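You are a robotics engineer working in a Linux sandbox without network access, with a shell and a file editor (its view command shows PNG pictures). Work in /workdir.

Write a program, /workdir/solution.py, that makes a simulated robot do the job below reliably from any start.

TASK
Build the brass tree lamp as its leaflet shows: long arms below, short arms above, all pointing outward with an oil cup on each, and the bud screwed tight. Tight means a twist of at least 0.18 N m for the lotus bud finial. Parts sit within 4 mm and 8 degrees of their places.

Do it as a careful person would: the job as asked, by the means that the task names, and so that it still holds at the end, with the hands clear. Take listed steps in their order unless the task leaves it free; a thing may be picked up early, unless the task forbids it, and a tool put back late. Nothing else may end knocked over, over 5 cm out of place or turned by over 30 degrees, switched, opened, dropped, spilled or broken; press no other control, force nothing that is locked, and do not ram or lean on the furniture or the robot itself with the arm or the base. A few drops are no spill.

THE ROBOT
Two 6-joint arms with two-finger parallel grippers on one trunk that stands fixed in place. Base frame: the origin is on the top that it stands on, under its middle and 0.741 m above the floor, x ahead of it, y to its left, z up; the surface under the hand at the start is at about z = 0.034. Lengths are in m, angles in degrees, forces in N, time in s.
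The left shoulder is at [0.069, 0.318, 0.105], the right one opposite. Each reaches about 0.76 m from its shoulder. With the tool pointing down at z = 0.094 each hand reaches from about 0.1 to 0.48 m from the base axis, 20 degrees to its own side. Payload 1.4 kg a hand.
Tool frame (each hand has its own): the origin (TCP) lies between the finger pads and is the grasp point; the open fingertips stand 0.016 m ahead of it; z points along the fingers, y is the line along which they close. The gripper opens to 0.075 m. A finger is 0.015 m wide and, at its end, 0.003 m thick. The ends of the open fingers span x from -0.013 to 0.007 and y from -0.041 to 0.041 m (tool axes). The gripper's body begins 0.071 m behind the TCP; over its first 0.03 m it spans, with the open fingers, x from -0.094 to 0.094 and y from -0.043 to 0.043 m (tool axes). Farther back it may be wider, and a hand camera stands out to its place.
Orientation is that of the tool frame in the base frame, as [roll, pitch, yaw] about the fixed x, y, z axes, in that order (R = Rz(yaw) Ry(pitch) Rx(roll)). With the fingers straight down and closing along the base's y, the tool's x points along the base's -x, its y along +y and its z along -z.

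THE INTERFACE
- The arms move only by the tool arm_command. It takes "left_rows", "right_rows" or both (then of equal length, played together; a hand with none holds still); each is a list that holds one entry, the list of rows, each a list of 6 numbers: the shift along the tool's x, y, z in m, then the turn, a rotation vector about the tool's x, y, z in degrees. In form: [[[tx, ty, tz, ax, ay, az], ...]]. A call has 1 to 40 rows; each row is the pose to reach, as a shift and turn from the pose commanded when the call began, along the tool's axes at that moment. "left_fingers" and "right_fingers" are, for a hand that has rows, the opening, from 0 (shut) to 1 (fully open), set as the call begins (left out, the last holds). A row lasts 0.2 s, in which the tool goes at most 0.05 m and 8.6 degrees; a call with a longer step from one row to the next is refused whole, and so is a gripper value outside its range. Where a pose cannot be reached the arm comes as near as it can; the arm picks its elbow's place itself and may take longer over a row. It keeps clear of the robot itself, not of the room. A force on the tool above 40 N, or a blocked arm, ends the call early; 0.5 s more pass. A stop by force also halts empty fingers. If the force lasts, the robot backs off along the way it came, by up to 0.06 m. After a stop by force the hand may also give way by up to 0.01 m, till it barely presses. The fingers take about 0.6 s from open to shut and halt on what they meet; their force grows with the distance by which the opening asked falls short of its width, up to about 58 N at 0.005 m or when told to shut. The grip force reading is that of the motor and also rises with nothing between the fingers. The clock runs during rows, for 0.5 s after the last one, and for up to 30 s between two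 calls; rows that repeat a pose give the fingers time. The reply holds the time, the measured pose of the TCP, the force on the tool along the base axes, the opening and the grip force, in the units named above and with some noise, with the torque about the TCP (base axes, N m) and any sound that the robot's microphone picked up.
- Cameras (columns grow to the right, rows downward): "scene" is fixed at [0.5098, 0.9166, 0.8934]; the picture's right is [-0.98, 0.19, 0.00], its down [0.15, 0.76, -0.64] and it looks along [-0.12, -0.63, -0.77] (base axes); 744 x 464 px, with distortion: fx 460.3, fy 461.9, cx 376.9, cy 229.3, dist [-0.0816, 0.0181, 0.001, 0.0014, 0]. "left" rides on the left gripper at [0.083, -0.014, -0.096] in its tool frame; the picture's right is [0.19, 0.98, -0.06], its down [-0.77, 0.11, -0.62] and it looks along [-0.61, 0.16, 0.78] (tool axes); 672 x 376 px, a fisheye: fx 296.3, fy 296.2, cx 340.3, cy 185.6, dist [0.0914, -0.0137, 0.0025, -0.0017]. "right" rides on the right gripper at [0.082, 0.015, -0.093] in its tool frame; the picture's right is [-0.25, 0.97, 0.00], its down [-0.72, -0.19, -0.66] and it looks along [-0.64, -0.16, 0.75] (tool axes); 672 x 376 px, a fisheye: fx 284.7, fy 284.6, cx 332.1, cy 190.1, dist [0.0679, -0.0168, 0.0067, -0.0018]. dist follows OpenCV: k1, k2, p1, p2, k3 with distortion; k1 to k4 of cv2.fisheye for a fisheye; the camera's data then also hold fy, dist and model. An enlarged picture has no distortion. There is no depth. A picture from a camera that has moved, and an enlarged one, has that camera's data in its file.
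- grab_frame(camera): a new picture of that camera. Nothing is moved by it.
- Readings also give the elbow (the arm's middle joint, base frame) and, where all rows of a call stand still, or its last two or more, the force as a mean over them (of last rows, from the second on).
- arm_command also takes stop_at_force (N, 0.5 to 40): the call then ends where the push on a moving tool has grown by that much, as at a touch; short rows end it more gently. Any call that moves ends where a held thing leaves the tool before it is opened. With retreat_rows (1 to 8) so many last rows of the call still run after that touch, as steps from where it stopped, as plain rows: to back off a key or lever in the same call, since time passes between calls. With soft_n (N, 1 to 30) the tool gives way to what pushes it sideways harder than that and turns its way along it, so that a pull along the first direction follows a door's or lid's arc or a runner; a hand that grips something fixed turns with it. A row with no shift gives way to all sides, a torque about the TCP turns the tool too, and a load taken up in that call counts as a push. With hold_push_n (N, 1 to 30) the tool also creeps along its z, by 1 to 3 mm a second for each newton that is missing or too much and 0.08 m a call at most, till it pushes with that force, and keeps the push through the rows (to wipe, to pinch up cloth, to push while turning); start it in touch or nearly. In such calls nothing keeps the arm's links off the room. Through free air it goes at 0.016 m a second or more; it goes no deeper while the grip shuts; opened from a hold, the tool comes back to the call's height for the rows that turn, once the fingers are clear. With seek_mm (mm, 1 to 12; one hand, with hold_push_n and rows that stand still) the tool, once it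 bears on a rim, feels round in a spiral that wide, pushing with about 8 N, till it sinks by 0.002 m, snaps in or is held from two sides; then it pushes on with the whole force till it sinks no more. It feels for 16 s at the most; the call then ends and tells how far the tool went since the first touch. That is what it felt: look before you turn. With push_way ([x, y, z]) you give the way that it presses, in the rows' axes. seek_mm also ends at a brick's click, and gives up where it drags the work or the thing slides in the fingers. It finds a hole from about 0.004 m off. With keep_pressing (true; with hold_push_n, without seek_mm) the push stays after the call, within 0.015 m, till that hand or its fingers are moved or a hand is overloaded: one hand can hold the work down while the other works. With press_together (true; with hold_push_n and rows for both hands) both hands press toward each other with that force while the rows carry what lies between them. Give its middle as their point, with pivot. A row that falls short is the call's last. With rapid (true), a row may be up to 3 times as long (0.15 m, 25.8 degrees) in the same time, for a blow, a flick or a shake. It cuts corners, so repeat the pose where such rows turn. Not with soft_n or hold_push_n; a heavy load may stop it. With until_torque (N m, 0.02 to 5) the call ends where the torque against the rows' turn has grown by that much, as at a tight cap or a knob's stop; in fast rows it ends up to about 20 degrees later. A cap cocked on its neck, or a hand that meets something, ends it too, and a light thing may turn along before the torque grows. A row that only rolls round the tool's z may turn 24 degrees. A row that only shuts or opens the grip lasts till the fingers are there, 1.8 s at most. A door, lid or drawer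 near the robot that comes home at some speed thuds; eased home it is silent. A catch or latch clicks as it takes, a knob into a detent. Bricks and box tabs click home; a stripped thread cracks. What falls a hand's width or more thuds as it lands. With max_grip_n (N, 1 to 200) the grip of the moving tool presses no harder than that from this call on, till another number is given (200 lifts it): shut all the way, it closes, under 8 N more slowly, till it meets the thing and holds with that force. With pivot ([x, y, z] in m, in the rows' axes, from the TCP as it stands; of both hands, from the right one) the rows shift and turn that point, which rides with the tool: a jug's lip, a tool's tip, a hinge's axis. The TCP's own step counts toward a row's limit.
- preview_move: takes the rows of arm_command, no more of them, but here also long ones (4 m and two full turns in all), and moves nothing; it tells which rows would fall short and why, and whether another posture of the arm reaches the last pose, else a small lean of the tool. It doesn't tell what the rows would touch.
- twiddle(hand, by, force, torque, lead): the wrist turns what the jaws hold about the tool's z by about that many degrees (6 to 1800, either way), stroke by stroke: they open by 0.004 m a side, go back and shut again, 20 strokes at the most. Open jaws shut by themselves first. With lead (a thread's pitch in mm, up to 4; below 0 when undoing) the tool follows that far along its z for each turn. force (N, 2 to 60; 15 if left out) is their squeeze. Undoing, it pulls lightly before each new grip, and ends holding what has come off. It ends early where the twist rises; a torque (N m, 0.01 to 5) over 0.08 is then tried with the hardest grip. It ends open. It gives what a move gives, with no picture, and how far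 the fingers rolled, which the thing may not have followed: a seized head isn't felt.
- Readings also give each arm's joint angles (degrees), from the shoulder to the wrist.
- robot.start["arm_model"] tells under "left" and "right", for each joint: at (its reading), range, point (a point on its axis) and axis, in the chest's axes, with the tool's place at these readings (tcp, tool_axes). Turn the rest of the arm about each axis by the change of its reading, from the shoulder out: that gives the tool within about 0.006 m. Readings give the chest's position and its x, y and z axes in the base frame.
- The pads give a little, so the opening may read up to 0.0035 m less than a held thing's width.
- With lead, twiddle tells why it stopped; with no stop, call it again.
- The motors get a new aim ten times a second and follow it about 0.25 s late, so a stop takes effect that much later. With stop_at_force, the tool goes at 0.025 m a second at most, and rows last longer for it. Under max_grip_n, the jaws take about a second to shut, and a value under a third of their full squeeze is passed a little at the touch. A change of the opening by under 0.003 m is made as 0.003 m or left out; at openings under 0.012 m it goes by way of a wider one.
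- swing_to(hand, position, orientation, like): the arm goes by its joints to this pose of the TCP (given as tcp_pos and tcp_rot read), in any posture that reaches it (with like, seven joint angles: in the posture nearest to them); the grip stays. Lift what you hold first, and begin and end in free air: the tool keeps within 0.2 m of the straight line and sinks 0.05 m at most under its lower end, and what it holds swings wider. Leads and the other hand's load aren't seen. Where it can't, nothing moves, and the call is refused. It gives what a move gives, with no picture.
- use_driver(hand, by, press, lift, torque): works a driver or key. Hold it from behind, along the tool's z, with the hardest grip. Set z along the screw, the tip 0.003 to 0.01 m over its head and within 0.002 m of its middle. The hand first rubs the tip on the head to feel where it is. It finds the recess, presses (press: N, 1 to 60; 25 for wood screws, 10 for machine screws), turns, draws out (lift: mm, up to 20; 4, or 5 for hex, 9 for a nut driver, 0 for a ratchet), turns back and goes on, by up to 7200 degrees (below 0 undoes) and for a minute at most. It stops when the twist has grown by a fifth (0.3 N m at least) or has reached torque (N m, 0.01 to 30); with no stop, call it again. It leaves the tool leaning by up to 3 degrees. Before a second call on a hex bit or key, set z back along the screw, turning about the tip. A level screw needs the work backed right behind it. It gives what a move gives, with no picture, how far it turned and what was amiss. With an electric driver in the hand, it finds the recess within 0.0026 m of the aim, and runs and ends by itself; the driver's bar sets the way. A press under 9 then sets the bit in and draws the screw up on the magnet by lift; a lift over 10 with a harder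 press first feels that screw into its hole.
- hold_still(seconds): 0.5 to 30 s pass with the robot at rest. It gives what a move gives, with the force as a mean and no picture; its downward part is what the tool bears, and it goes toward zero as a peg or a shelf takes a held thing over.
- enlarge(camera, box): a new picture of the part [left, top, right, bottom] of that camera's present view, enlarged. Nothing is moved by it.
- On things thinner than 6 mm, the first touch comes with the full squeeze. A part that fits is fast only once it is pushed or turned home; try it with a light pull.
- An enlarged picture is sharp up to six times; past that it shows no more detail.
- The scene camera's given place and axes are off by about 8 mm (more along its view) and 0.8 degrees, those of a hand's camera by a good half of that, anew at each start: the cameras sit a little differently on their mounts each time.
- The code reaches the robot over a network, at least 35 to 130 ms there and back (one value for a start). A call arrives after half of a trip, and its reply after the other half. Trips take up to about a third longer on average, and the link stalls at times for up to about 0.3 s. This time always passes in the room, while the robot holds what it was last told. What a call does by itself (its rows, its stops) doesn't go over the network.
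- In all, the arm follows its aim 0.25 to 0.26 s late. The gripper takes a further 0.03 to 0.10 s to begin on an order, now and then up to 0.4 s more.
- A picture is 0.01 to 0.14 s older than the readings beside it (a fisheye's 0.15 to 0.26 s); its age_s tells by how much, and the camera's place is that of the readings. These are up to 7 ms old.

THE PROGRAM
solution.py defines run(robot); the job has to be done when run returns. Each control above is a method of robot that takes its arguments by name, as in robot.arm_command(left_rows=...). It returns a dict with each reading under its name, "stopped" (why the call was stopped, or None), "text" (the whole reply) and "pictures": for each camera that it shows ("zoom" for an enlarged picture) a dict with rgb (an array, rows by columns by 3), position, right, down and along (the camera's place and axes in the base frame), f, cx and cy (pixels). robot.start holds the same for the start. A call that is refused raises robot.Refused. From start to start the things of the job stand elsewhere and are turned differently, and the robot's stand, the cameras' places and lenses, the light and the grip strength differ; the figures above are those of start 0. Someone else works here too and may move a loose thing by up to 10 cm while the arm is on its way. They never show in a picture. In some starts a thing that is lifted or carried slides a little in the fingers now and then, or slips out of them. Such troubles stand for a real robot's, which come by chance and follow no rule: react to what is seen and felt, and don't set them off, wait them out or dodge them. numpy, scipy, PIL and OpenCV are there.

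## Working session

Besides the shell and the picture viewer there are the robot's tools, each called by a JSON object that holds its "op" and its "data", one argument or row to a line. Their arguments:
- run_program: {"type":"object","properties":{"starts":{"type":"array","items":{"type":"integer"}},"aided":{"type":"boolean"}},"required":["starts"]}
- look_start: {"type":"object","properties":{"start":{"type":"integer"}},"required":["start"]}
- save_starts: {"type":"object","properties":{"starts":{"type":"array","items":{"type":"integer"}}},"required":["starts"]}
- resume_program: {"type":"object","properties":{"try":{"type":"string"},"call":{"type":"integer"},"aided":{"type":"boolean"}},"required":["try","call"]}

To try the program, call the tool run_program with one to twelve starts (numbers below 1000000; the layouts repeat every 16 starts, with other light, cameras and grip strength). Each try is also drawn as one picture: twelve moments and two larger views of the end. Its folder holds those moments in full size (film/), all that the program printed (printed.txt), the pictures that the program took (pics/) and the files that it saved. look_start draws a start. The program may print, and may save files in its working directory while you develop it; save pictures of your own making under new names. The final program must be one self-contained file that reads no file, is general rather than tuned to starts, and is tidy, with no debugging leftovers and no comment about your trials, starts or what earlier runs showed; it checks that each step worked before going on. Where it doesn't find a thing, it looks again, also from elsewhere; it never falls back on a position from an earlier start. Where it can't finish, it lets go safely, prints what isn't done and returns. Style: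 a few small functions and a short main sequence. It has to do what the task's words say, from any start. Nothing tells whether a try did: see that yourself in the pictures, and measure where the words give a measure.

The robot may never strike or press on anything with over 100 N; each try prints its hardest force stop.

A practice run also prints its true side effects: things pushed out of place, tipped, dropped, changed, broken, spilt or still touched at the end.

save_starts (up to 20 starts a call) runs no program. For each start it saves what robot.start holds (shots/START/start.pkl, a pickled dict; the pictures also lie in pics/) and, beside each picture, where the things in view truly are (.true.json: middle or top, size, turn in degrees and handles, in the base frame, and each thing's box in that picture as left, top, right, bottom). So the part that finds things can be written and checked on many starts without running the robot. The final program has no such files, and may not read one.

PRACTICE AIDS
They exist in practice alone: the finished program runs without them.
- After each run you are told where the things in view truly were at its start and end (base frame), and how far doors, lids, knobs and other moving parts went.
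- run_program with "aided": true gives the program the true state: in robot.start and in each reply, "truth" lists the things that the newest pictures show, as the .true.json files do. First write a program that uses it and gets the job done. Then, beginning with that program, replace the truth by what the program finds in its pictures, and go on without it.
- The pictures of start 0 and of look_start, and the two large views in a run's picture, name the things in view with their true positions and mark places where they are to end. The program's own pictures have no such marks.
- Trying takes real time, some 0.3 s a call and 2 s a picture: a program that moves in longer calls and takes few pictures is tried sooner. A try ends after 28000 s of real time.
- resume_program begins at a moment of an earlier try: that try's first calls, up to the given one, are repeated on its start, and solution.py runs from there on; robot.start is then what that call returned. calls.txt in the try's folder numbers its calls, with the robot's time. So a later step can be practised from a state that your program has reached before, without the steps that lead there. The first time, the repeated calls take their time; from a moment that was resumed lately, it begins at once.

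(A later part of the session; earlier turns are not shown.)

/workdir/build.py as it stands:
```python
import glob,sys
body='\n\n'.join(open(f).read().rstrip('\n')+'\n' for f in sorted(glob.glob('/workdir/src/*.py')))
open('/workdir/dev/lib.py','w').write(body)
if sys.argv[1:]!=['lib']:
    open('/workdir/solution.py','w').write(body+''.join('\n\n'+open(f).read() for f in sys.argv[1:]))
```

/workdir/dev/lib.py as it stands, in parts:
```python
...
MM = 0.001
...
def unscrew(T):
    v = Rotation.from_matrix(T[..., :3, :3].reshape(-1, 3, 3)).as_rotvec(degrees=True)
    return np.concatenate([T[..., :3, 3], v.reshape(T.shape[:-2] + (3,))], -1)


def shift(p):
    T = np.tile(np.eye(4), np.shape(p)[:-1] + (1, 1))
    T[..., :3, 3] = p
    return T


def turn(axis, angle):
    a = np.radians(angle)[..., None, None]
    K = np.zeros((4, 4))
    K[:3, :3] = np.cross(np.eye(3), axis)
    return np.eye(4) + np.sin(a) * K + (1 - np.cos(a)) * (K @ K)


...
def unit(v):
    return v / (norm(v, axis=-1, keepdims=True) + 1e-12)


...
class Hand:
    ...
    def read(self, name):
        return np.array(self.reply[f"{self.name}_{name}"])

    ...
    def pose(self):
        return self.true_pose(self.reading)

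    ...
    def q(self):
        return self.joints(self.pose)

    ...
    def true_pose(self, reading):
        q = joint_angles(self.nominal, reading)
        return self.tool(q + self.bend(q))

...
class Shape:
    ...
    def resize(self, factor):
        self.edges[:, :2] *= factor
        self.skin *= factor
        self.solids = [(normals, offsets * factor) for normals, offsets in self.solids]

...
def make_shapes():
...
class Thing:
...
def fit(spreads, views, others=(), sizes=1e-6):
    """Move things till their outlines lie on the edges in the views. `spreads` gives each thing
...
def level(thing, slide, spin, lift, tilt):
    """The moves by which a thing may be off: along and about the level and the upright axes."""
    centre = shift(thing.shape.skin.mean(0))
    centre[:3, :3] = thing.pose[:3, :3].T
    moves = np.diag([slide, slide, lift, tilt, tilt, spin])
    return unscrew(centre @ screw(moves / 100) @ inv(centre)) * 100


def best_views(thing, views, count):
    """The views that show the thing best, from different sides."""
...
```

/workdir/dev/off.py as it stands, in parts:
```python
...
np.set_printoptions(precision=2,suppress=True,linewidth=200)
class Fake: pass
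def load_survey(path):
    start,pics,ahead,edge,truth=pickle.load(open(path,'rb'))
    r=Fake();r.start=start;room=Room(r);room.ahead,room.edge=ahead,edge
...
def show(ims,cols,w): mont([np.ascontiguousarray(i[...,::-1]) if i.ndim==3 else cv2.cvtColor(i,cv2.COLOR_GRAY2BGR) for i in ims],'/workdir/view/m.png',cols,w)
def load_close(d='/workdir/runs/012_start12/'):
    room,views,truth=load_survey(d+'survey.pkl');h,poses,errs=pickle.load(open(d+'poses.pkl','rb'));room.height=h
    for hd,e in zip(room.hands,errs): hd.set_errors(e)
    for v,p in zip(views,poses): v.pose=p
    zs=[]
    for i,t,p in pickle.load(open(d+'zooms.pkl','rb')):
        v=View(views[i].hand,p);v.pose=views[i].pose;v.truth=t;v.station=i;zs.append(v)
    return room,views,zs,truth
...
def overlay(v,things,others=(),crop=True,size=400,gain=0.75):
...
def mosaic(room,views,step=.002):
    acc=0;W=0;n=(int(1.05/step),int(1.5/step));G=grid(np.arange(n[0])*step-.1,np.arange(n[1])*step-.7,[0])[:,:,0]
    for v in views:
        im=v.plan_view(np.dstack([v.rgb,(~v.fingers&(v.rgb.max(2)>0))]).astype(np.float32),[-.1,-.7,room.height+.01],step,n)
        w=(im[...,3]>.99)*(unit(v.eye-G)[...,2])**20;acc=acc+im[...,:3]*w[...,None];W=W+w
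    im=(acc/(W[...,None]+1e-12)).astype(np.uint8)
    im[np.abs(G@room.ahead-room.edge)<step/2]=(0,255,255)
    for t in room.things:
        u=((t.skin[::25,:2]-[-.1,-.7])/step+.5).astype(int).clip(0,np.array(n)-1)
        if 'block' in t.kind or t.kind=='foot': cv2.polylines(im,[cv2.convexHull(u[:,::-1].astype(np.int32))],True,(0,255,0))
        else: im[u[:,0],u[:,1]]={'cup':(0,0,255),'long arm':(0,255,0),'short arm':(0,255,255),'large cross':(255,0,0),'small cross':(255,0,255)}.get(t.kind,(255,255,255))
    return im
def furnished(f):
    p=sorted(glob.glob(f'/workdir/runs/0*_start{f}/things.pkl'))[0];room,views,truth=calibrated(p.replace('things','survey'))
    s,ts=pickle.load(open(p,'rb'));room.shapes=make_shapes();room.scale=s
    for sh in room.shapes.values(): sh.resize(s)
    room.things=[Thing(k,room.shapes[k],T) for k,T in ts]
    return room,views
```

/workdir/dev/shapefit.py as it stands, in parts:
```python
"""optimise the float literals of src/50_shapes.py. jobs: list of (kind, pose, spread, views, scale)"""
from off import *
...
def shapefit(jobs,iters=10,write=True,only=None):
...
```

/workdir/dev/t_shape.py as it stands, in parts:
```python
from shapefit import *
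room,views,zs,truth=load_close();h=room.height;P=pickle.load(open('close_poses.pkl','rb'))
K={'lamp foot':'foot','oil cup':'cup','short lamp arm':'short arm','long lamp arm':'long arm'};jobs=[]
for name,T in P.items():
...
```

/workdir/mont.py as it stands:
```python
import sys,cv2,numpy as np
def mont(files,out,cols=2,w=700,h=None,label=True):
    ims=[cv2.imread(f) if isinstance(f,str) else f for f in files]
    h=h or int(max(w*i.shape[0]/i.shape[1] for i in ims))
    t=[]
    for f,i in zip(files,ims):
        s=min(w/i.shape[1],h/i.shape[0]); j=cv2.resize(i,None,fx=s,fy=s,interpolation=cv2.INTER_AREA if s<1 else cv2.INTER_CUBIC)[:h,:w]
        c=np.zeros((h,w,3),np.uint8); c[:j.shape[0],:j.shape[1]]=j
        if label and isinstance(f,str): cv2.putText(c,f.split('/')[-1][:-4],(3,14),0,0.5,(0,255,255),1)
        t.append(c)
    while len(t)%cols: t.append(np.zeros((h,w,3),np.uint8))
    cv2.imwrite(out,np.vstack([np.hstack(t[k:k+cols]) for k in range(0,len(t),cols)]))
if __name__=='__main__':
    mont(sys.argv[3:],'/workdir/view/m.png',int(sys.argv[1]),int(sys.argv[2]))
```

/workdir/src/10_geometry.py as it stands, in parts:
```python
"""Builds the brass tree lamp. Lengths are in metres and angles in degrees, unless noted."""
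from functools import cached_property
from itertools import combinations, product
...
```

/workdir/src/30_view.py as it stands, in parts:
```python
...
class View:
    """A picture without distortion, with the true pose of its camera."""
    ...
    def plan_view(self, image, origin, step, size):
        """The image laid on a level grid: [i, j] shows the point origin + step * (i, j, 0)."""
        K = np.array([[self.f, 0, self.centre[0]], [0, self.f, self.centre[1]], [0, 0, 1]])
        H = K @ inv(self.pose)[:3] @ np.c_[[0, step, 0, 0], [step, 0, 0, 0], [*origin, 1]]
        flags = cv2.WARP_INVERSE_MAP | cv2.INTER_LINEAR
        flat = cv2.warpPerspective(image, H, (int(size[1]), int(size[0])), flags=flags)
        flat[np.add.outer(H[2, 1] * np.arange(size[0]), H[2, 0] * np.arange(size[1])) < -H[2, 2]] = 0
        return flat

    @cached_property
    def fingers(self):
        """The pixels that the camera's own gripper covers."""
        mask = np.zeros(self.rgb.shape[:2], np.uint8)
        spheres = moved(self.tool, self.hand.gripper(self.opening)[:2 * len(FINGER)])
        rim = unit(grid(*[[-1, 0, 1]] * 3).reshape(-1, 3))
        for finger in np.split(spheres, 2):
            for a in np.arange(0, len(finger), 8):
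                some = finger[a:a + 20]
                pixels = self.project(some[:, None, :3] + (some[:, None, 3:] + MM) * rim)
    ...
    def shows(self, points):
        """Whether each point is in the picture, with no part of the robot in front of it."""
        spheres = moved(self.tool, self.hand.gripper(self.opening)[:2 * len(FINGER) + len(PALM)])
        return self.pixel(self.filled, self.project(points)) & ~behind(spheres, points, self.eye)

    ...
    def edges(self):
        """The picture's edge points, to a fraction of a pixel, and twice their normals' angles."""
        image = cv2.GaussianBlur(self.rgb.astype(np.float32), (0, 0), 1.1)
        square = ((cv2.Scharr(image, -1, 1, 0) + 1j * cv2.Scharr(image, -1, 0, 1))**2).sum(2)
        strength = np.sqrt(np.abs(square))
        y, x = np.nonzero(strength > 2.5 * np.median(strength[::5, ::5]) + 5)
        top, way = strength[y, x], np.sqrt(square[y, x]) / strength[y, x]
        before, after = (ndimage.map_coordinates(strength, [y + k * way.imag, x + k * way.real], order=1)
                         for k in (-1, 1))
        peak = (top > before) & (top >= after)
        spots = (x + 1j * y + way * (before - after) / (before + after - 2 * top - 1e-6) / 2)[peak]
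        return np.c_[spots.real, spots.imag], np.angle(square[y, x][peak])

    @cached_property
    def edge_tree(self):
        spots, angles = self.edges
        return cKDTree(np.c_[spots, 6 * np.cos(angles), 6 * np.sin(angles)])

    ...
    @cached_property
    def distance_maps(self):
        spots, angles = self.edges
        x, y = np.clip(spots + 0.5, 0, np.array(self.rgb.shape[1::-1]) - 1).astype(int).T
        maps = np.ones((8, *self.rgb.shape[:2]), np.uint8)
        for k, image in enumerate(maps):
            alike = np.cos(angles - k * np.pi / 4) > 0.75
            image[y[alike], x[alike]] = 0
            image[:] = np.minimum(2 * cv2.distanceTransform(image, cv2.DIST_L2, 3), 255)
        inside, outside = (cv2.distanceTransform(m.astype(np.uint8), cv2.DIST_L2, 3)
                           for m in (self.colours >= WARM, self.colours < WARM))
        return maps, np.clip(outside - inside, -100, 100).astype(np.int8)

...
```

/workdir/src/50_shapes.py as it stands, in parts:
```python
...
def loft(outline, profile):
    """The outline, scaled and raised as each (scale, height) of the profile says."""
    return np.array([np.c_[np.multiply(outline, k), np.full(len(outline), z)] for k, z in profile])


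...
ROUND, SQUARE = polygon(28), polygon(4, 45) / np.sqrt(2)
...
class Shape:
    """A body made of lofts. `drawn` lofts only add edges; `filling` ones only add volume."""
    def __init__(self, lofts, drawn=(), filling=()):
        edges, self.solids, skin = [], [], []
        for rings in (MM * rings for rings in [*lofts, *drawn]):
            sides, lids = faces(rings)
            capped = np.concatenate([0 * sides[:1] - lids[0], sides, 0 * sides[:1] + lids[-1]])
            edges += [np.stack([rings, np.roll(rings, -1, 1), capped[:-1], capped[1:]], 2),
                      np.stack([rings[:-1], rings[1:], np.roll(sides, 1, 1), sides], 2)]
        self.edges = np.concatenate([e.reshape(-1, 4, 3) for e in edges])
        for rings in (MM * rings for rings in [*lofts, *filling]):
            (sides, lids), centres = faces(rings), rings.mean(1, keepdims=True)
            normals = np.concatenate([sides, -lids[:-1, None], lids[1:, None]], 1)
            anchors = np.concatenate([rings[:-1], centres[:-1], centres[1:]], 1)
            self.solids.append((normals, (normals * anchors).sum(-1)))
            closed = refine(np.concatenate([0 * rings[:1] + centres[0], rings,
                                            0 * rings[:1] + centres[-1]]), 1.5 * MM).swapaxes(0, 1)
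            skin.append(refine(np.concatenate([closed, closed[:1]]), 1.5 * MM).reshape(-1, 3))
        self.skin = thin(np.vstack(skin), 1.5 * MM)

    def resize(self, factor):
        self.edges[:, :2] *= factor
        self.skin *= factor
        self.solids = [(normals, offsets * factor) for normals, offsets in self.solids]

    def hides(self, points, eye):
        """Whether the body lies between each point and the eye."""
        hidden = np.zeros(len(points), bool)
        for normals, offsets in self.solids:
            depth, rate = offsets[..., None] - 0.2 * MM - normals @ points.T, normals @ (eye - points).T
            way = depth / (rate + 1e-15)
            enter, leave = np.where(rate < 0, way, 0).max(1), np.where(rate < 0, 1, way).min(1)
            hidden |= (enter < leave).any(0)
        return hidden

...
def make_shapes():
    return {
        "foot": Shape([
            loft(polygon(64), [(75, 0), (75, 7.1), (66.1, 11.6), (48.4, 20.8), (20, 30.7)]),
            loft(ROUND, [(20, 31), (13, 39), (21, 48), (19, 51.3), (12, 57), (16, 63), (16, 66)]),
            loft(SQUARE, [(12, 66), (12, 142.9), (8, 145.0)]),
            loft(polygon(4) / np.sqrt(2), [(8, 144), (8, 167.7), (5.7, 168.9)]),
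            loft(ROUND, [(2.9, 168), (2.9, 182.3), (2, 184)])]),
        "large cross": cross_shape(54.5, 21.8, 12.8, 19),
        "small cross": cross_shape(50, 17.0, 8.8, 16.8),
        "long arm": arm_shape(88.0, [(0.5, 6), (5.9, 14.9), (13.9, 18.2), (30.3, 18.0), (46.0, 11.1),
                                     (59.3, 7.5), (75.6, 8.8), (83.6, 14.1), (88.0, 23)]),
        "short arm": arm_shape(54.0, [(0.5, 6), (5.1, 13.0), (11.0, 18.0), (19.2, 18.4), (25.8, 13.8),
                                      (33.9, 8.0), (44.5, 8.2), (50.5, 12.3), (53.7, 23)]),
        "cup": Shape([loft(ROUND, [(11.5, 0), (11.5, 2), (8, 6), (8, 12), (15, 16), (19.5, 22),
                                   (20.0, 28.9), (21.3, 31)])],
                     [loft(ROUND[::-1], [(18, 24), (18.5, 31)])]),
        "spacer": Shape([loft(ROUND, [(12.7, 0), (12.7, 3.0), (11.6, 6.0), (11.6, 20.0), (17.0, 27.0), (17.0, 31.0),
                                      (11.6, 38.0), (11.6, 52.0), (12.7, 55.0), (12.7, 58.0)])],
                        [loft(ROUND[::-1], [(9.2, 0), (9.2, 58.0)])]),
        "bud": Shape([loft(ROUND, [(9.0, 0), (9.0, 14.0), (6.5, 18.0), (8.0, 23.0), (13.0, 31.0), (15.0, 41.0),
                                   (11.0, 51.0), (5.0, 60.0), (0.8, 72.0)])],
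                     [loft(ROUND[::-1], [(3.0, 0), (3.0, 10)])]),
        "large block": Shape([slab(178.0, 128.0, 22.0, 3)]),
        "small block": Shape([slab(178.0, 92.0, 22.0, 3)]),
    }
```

View /workdir/view/m.png

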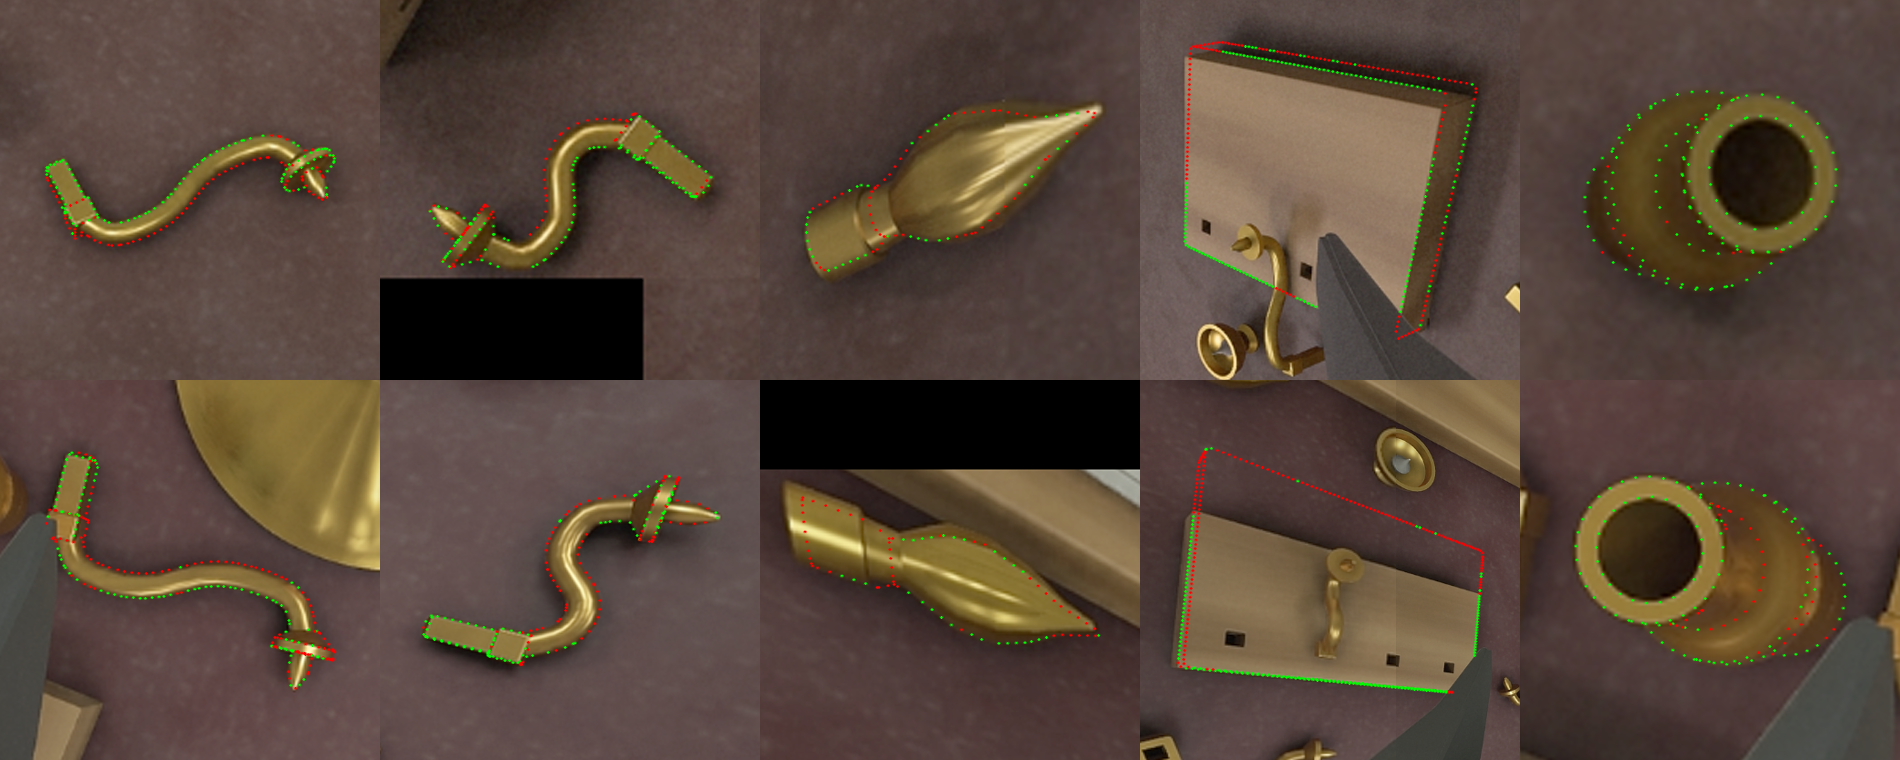

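```bash
cd /workdir/dev; cat > t_edge.py <<'E'
from off import *
import inspect,textwrap
src=textwrap.dedent(inspect.getsource(View.edges.func)).replace('@cached_property\n','')
def variant(expr,thr='2.5'):
    g=dict(vars(lib));exec(src.replace("image = cv2.GaussianBlur(self.rgb.astype(np.float32), (0, 0), 1.1)","i = cv2.GaussianBlur(self.rgb.astype(np.float32), (0, 0), 1.1);"+expr).replace('2.5 *',thr+' *'),g)
    View.edges=cached_property(g['edges']);View.edges.__set_name__(View,'edges')
sets=[]
for f in (21,20):
    room,views=furnished(f);ts=[[t for t in room.things if t.kind==k][0] for k in ('long arm','short arm','cup','large cross','spacer')]
    sets+=[(t,best_views(t,views,3),t.pose) for t in ts]
room,views,zs,truth=load_close();P=pickle.load(open('close_poses.pkl','rb'));S=make_shapes()
for s in S.values(): s.resize(.967)
for name,k in {'long lamp arm':'long arm','short lamp arm':'short arm','oil cup':'cup','large cross':'large cross'}.items():
    sets.append((Thing(k,S[k],P[name]),[v for v in zs if v.truth['name']==name][:4],P[name]))
for name,e,thr in [('srgb','image=i','2.5'),('log','image=60*np.log(i+15)','2.5'),('log c2','i=60*np.log(i+15);image=i-0.6*i.mean(2,keepdims=True)','2.5'),('log c4','i=60*np.log(i+15);image=i-0.8*i.mean(2,keepdims=True)','2.5'),('log c4','i=60*np.log(i+15);image=i-0.8*i.mean(2,keepdims=True)','3.5'),('log c8','i=60*np.log(i+15);image=i-0.9*i.mean(2,keepdims=True)','2.5'),('srgb c4','image=i-0.8*i.mean(2,keepdims=True)','2.5')]:
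    variant(e,thr);q=[];w=[];k=[]
    for t,vs,T in sets:
        for v in vs:
            for a in ('edges','edge_tree','distance_maps'): v.__dict__.pop(a,None)
    for t,vs,T in sets:
        t.pose=T;k.append(fit({t:level(t,MM,2,MM,2)},vs,sizes=.02));q.append(t.quality)
        t.pose=shift([.004,.003,0])@T@turn(Z,10);fit({t:level(t,.3*MM,.5,.3*MM,.5)},vs);w.append(t.quality)
    print(name,thr,np.array(q),'wrong',np.mean(w[:10]).round(2),np.mean(w[10:]).round(2),'size',(np.array(k[10:])-1)*100)
E
python3 t_edge.py
```

```text
srgb 2.5 [0.51 0.57 0.89 0.75 0.77 0.57 0.55 0.93 0.8  0.68 0.78 0.83 0.94 0.87] wrong 0.3 0.15 size [ 0.33  0.11  0.23 -0.08]
log 2.5 [0.6  0.64 0.85 0.75 0.72 0.67 0.63 0.93 0.8  0.7  0.83 0.81 0.95 0.92] wrong 0.3 0.24 size [ 0.32  0.1   0.25 -0.11]
log c2 2.5 [0.66 0.62 0.84 0.74 0.72 0.74 0.78 0.92 0.79 0.71 0.85 0.82 0.85 0.92] wrong 0.28 0.23 size [ 0.23  0.05  0.25 -0.14]
log c4 2.5 [0.66 0.66 0.75 0.6  0.7  0.74 0.81 0.76 0.67 0.69 0.82 0.8  0.79 0.93] wrong 0.26 0.24 size [ 0.14  0.01  0.23 -0.16]
log c4 3.5 [0.66 0.65 0.76 0.6  0.69 0.73 0.81 0.84 0.67 0.69 0.82 0.83 0.94 0.9 ] wrong 0.26 0.17 size [ 0.15 -0.06  0.27 -0.16]
log c8 2.5 [0.64 0.63 0.72 0.47 0.65 0.72 0.76 0.64 0.57 0.64 0.79 0.79 0.78 0.92] wrong 0.25 0.25 size [ 0.06 -0.01  0.23 -0.22]
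srgb c4 2.5 [0.54 0.6  0.87 0.74 0.8  0.56 0.62 0.93 0.76 0.72 0.8  0.77 0.95 0.87] wrong 0.26 0.13 size [ 0.22  0.09  0.23 -0.15]
```

```bash
cd /workdir && python3 - <<'E'
p='src/30_view.py';s=open(p).read()
s=s.replace("        image = cv2.GaussianBlur(self.rgb.astype(np.float32), (0, 0), 1.1)\n","        image = 60 * np.log(cv2.GaussianBlur(self.rgb.astype(np.float32), (0, 0), 1.1) + 20)\n        image -= 0.65 * image.mean(2, keepdims=True)\n").replace("2.5 * np.median","3.2 * np.median")
open(p,'w').write(s)
p='src/50_shapes.py';s=open(p).read()
a=s.index("    def resize");b=s.index("    def hides")
s=s[:a]+'''    def sized(self, factor):
        shape = copy(self)
        shape.size, shape.skin = self.size * factor, self.skin * factor
        shape.edges = self.edges * np.array([factor, factor, 1, 1])[:, None]
        shape.solids = [(normals, offsets * factor) for normals, offsets in self.solids]
        return shape

'''+s[b:]
s=s.replace("edges, self.solids, skin = [], [], []","self.size, self.solids, edges, skin = 1, [], [], []")
a=s.index('        "bud"');b=s.index('        "large block"')
s=s[:a]+'''        "bud": Shape([loft(ROUND, [(10.5, 0), (10.5, 15.0), (8.0, 17.5), (7.5, 22.0), (11.0, 28.0), (14.5, 38.0),
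                                   (14.5, 45.0), (10.5, 55.0), (5.0, 65.0), (1.0, 75.0)])],
                     [loft(ROUND[::-1], [(3.0, 0), (3, 10)])]),
'''+s[b:]
open(p,'w').write(s)
p='src/10_geometry.py';s=open(p).read()
s=s.replace("from functools","from copy import copy\nfrom functools");open(p,'w').write(s)
p='dev/off.py';s=open(p).read()
s=s.replace("class Fake: pass","class Fake: pass\ndef _rs(self,k): self.__dict__.update(self.sized(k).__dict__)\nShape.resize=_rs");open(p,'w').write(s)
E
python3 build.py lib; cd dev; cat > t_shape2.py <<'E'
from shapefit import *
jobs=[]
for f in (6,16,17,19,20,21,23):
    room,views=furnished(f)
    for k in ('bud','spacer'):
        for t in [t for t in room.things if t.kind==k]:
            vs=best_views(t,views,4);sp=level(t,3*MM,5,MM,3) if k=='bud' else level(t,MM,5,.3*MM,.3);fit({t:sp},vs,room.things);jobs.append((k,t.pose,sp,vs,room.scale))
            for v in vs: v.__dict__.pop('distance_maps',0)
things,txt=shapefit(jobs,12,only=('bud','spacer'));print(txt[txt.index('"spacer'):txt.index('"large block')])
print([np.degrees(np.arccos(t.pose[2,2])).round() for t in things if t.kind=='bud'])
show([overlay(j[3][0],[t],size=300) for t,j in zip(things,jobs)][:12],6,300)
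E
python3 t_shape2.py
```

```text
0 [0.62 0.7  0.61 0.59 0.55 0.67 0.61 0.72 0.55 0.64 0.58 0.68 0.62 0.69] 2.75
3 [0.75 0.86 0.75 0.72 0.69 0.88 0.73 0.92 0.74 0.8  0.74 0.89 0.76 0.91] 1.14
6 [0.75 0.86 0.75 0.71 0.71 0.86 0.71 0.93 0.74 0.8  0.75 0.88 0.76 0.91] 0.5
9 [0.75 0.83 0.76 0.7  0.7  0.85 0.73 0.93 0.75 0.81 0.75 0.88 0.76 0.9 ] 0.21
11 [0.76 0.83 0.76 0.71 0.7  0.85 0.73 0.91 0.73 0.8  0.75 0.89 0.75 0.9 ] 0.31
"spacer": Shape([loft(ROUND, [(12.43, 0), (11.71, 2.79), (11.22, 5.91), (10.02, 21.24), (16.90, 28.83), (17.01, 29.80),
                                      (11.43, 38.17), (11.17, 51.28), (12.00, 55.16), (12.90, 59.00)])],
                        [loft(ROUND[::-1], [(9.20, 0), (8.29, 58.96)])]),
        "bud": Shape([loft(ROUND, [(9.95, 0), (10.15, 15.23), (8.24, 16.12), (7.40, 24.13), (10.36, 28.48), (14.95, 36.25),
                                   (15.45, 45.49), (11.56, 55.45), (5.16, 65.24), (1.08, 74.29)])],
                     [loft(ROUND[::-1], [(7.29, 0), (3, 10)])]),
        
[np.float64(82.0), np.float64(82.0), np.float64(82.0), np.float64(83.0), np.float64(81.0), np.float64(82.0), np.float64(81.0)]
```

View /workdir/view/m.png

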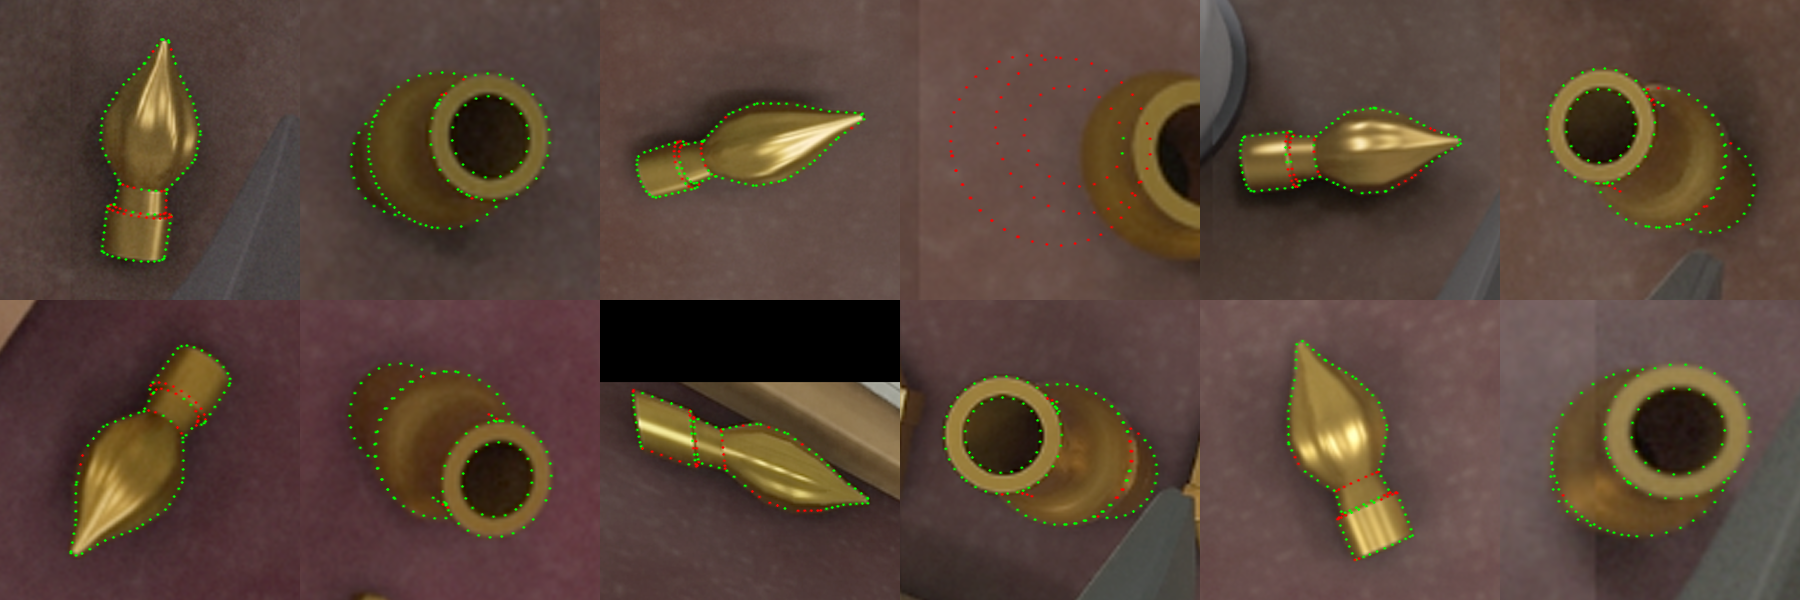

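```bash
cd /workdir && python3 - <<'E'
p='src/50_shapes.py';s=open(p).read()
a=s.index('        "spacer"');b=s.index('        "large block"')
s=s[:a]+'''        "spacer": Shape([loft(ROUND, [(12.7, 0), (11.4, 6), (11.4, 21), (17, 28.5), (17, 30.5),
                                      (11.4, 38), (11.4, 53), (12.7, 59)])],
                        [loft(ROUND[::-1], [(8.5, 0), (8.5, 59)])]),
        "bud": Shape([loft(ROUND, [(10.0, 0), (10.0, 15.0), (7.8, 16.5), (7.4, 24.0), (10.4, 28.5),
                                   (15.0, 36.3), (15.4, 45.5), (11.6, 55.5), (5.2, 65.2), (1.0, 74.3)])],
                     [loft(ROUND[::-1], [(3, 0), (3, 10)])]),
'''+s[b:]
open(p,'w').write(s)
E
python3 build.py lib; cd dev; python3 - <<'E'
from off import *
for f in (16,17,19,20,21,23):
    room,views=furnished(f)
    d=np.array([unscrew(inv(v.hand.true_pose(v.reading)@v.hand.mount)@v.pose) for v in views]);print(f,'max resid',norm(d[:,:3],axis=1).max()*1e3,norm(d[:,3:],axis=1).max(),room.height*1e3)
    for h in room.hands: print('   ',(h.errors*np.r_[[1e3]*3,[1]*15,[1e3]*3,1,1,1])[np.r_[0:5,6:12,13:17,18:24]])
room,views=furnished(16);t=[t for t in room.things if t.kind=='spacer'][0];ims=[]
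for i,v in enumerate(views):
    if v.shows(t.pose[None,:3,3]).all() and unit(v.eye-t.pose[:3,3])[2]>.4:
        im=v.plan_view(v.rgb,t.pose[:3,3]-[.1,.1,0],MM,(200,200));cv2.circle(im,(100,100),12,(0,255,0));cv2.putText(im,str(i),(3,16),0,.6,(255,255,0));ims.append(im)
show(ims,8,200)
E
```

```text
16 max resid 1.4813102693736449 0.3922491204012632 0.3205925404966794
    [ 8.7   2.81 -1.66  0.55 -0.92  1.39  0.42  0.28  4.99 -2.09 -1.52  0.06  0.05  0.29  0.66 -0.22  0.78  4.14  0.27  0.37  0.26]
    [-7.76 -3.43  0.7   0.01 -1.23  0.84  0.38 -0.38 -0.77  0.04  3.06  0.07  0.05  0.3   0.53  2.51  1.85 -5.3  -0.2   0.18  0.26]
17 max resid 0.9703792264854124 0.2990746633550952 -9.065564720766197
    [ 0.91  0.98  0.23  0.23 -0.96  0.21  0.36 -0.31 -1.87 -2.    0.55  0.05  0.06  0.29  0.55  0.51  2.53 -2.59  0.32  0.33  0.3 ]
    [  0.88  -0.03  -0.76  -0.12  -1.    -0.28   0.26  -0.25  -0.99  -0.71   0.11   0.06   0.06   0.3    0.54   0.06   2.78 -13.96   0.37   0.05  -0.03]
19 max resid 1.2022067894632096 0.1823391460917058 -1.6582710705090924
    [ 1.46  0.33 -0.83  0.04 -0.75 -0.05  0.02 -0.32  0.32  0.44  1.33  0.05  0.07  0.3   0.62  1.24 -5.44 -4.3  -0.16 -0.06  0.03]
    [-0.32 -0.32  1.17  0.04 -1.22  0.18  0.42  0.2  -1.05 -0.16  1.98  0.04  0.06  0.32  0.5   3.01 -0.06 -7.74 -0.19 -0.22 -0.15]
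20 max resid 1.6808952220328108 0.30687159103263445 -8.159907590338369
    [ 1.88  2.03 -1.6  -0.14 -1.02  0.43  0.61 -0.45  3.39  0.86 -1.61  0.03  0.06  0.3   0.6   2.59  1.51  0.48  0.1   0.01 -0.18]
    [ 0.45 -2.99  0.62 -0.2  -0.75 -0.33 -0.19 -0.14  1.09  3.67 -0.43  0.08  0.06  0.31  0.6   1.43  5.77  5.72  0.96  0.16  0.16]
21 max resid 1.322924582064263 0.5109954507745723 -8.54973790438765
    [-9.17 -1.31  1.02 -0.19 -0.08 -1.92 -0.65  0.21 -6.11  1.31  0.64  0.07  0.06  0.31  0.61 -2.49 -1.33  5.52 -0.08  0.21  0.33]
    [ 9.68  0.78 -2.14  0.11 -0.9  -0.82  0.35  0.06  2.65 -2.68 -0.35  0.04  0.05  0.28  0.6  -1.46 -1.99  5.97  0.19  0.23  0.22]
23 max resid 1.155103702172943 0.312439532399702 -8.87772786062341
    [-7.54  1.65  1.72  0.01 -0.61 -0.79  0.22 -0.57 -4.38 -0.53  1.78  0.05  0.05  0.27  0.69 -1.44  1.57  9.25  0.05 -0.26 -0.08]
    [ 8.27 -1.45 -1.69  0.18 -0.88 -1.45  0.1  -0.5   1.98  1.55 -0.62  0.07  0.06  0.26  0.62 -4.78 -2.69 -0.88 -0.35 -0.11  0.09]
```

View /workdir/view/m.png

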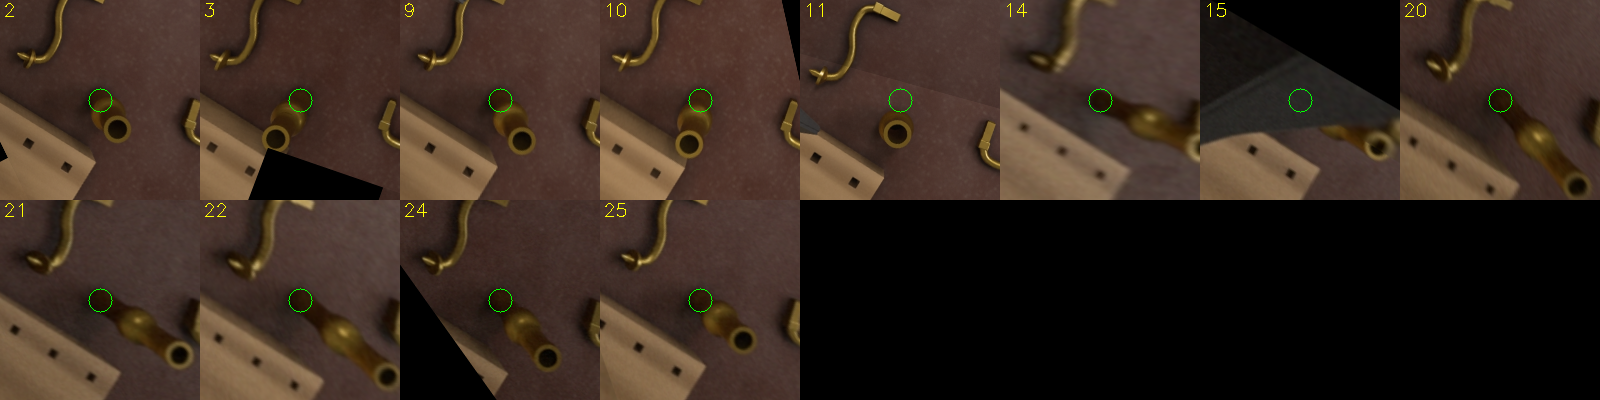

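```bash
cd /workdir && wc -l src/*.py dev/*.py && cat build.py
```

```text
    74 src/10_geometry.py
   218 src/20_arm.py
   142 src/30_view.py
   104 src/40_calibrate.py
   134 src/50_shapes.py
   115 src/55_fit.py
   109 src/58_find.py
    81 src/60_room.py
    59 src/70_survey.py
    76 dev/bot0.py
    26 dev/errfit.py
    54 dev/kin.py
  1052 dev/lib.py
    47 dev/main_close.py
    21 dev/main_survey.py
    89 dev/off.py
     8 dev/plot.py
    64 dev/sfm.py
    42 dev/shapefit.py
    11 dev/t_all.py
    23 dev/t_edge.py
    14 dev/t_find.py
    16 dev/t_fit.py
    12 dev/t_shape.py
    11 dev/t_shape2.py
  2602 total
import glob,sys
body='\n\n'.join(open(f).read().rstrip('\n')+'\n' for f in sorted(glob.glob('/workdir/src/*.py')))
open('/workdir/dev/lib.py','w').write(body)
if sys.argv[1:]!=['lib']:
    open('/workdir/solution.py','w').write(body+''.join('\n\n'+open(f).read() for f in sys.argv[1:]))
```

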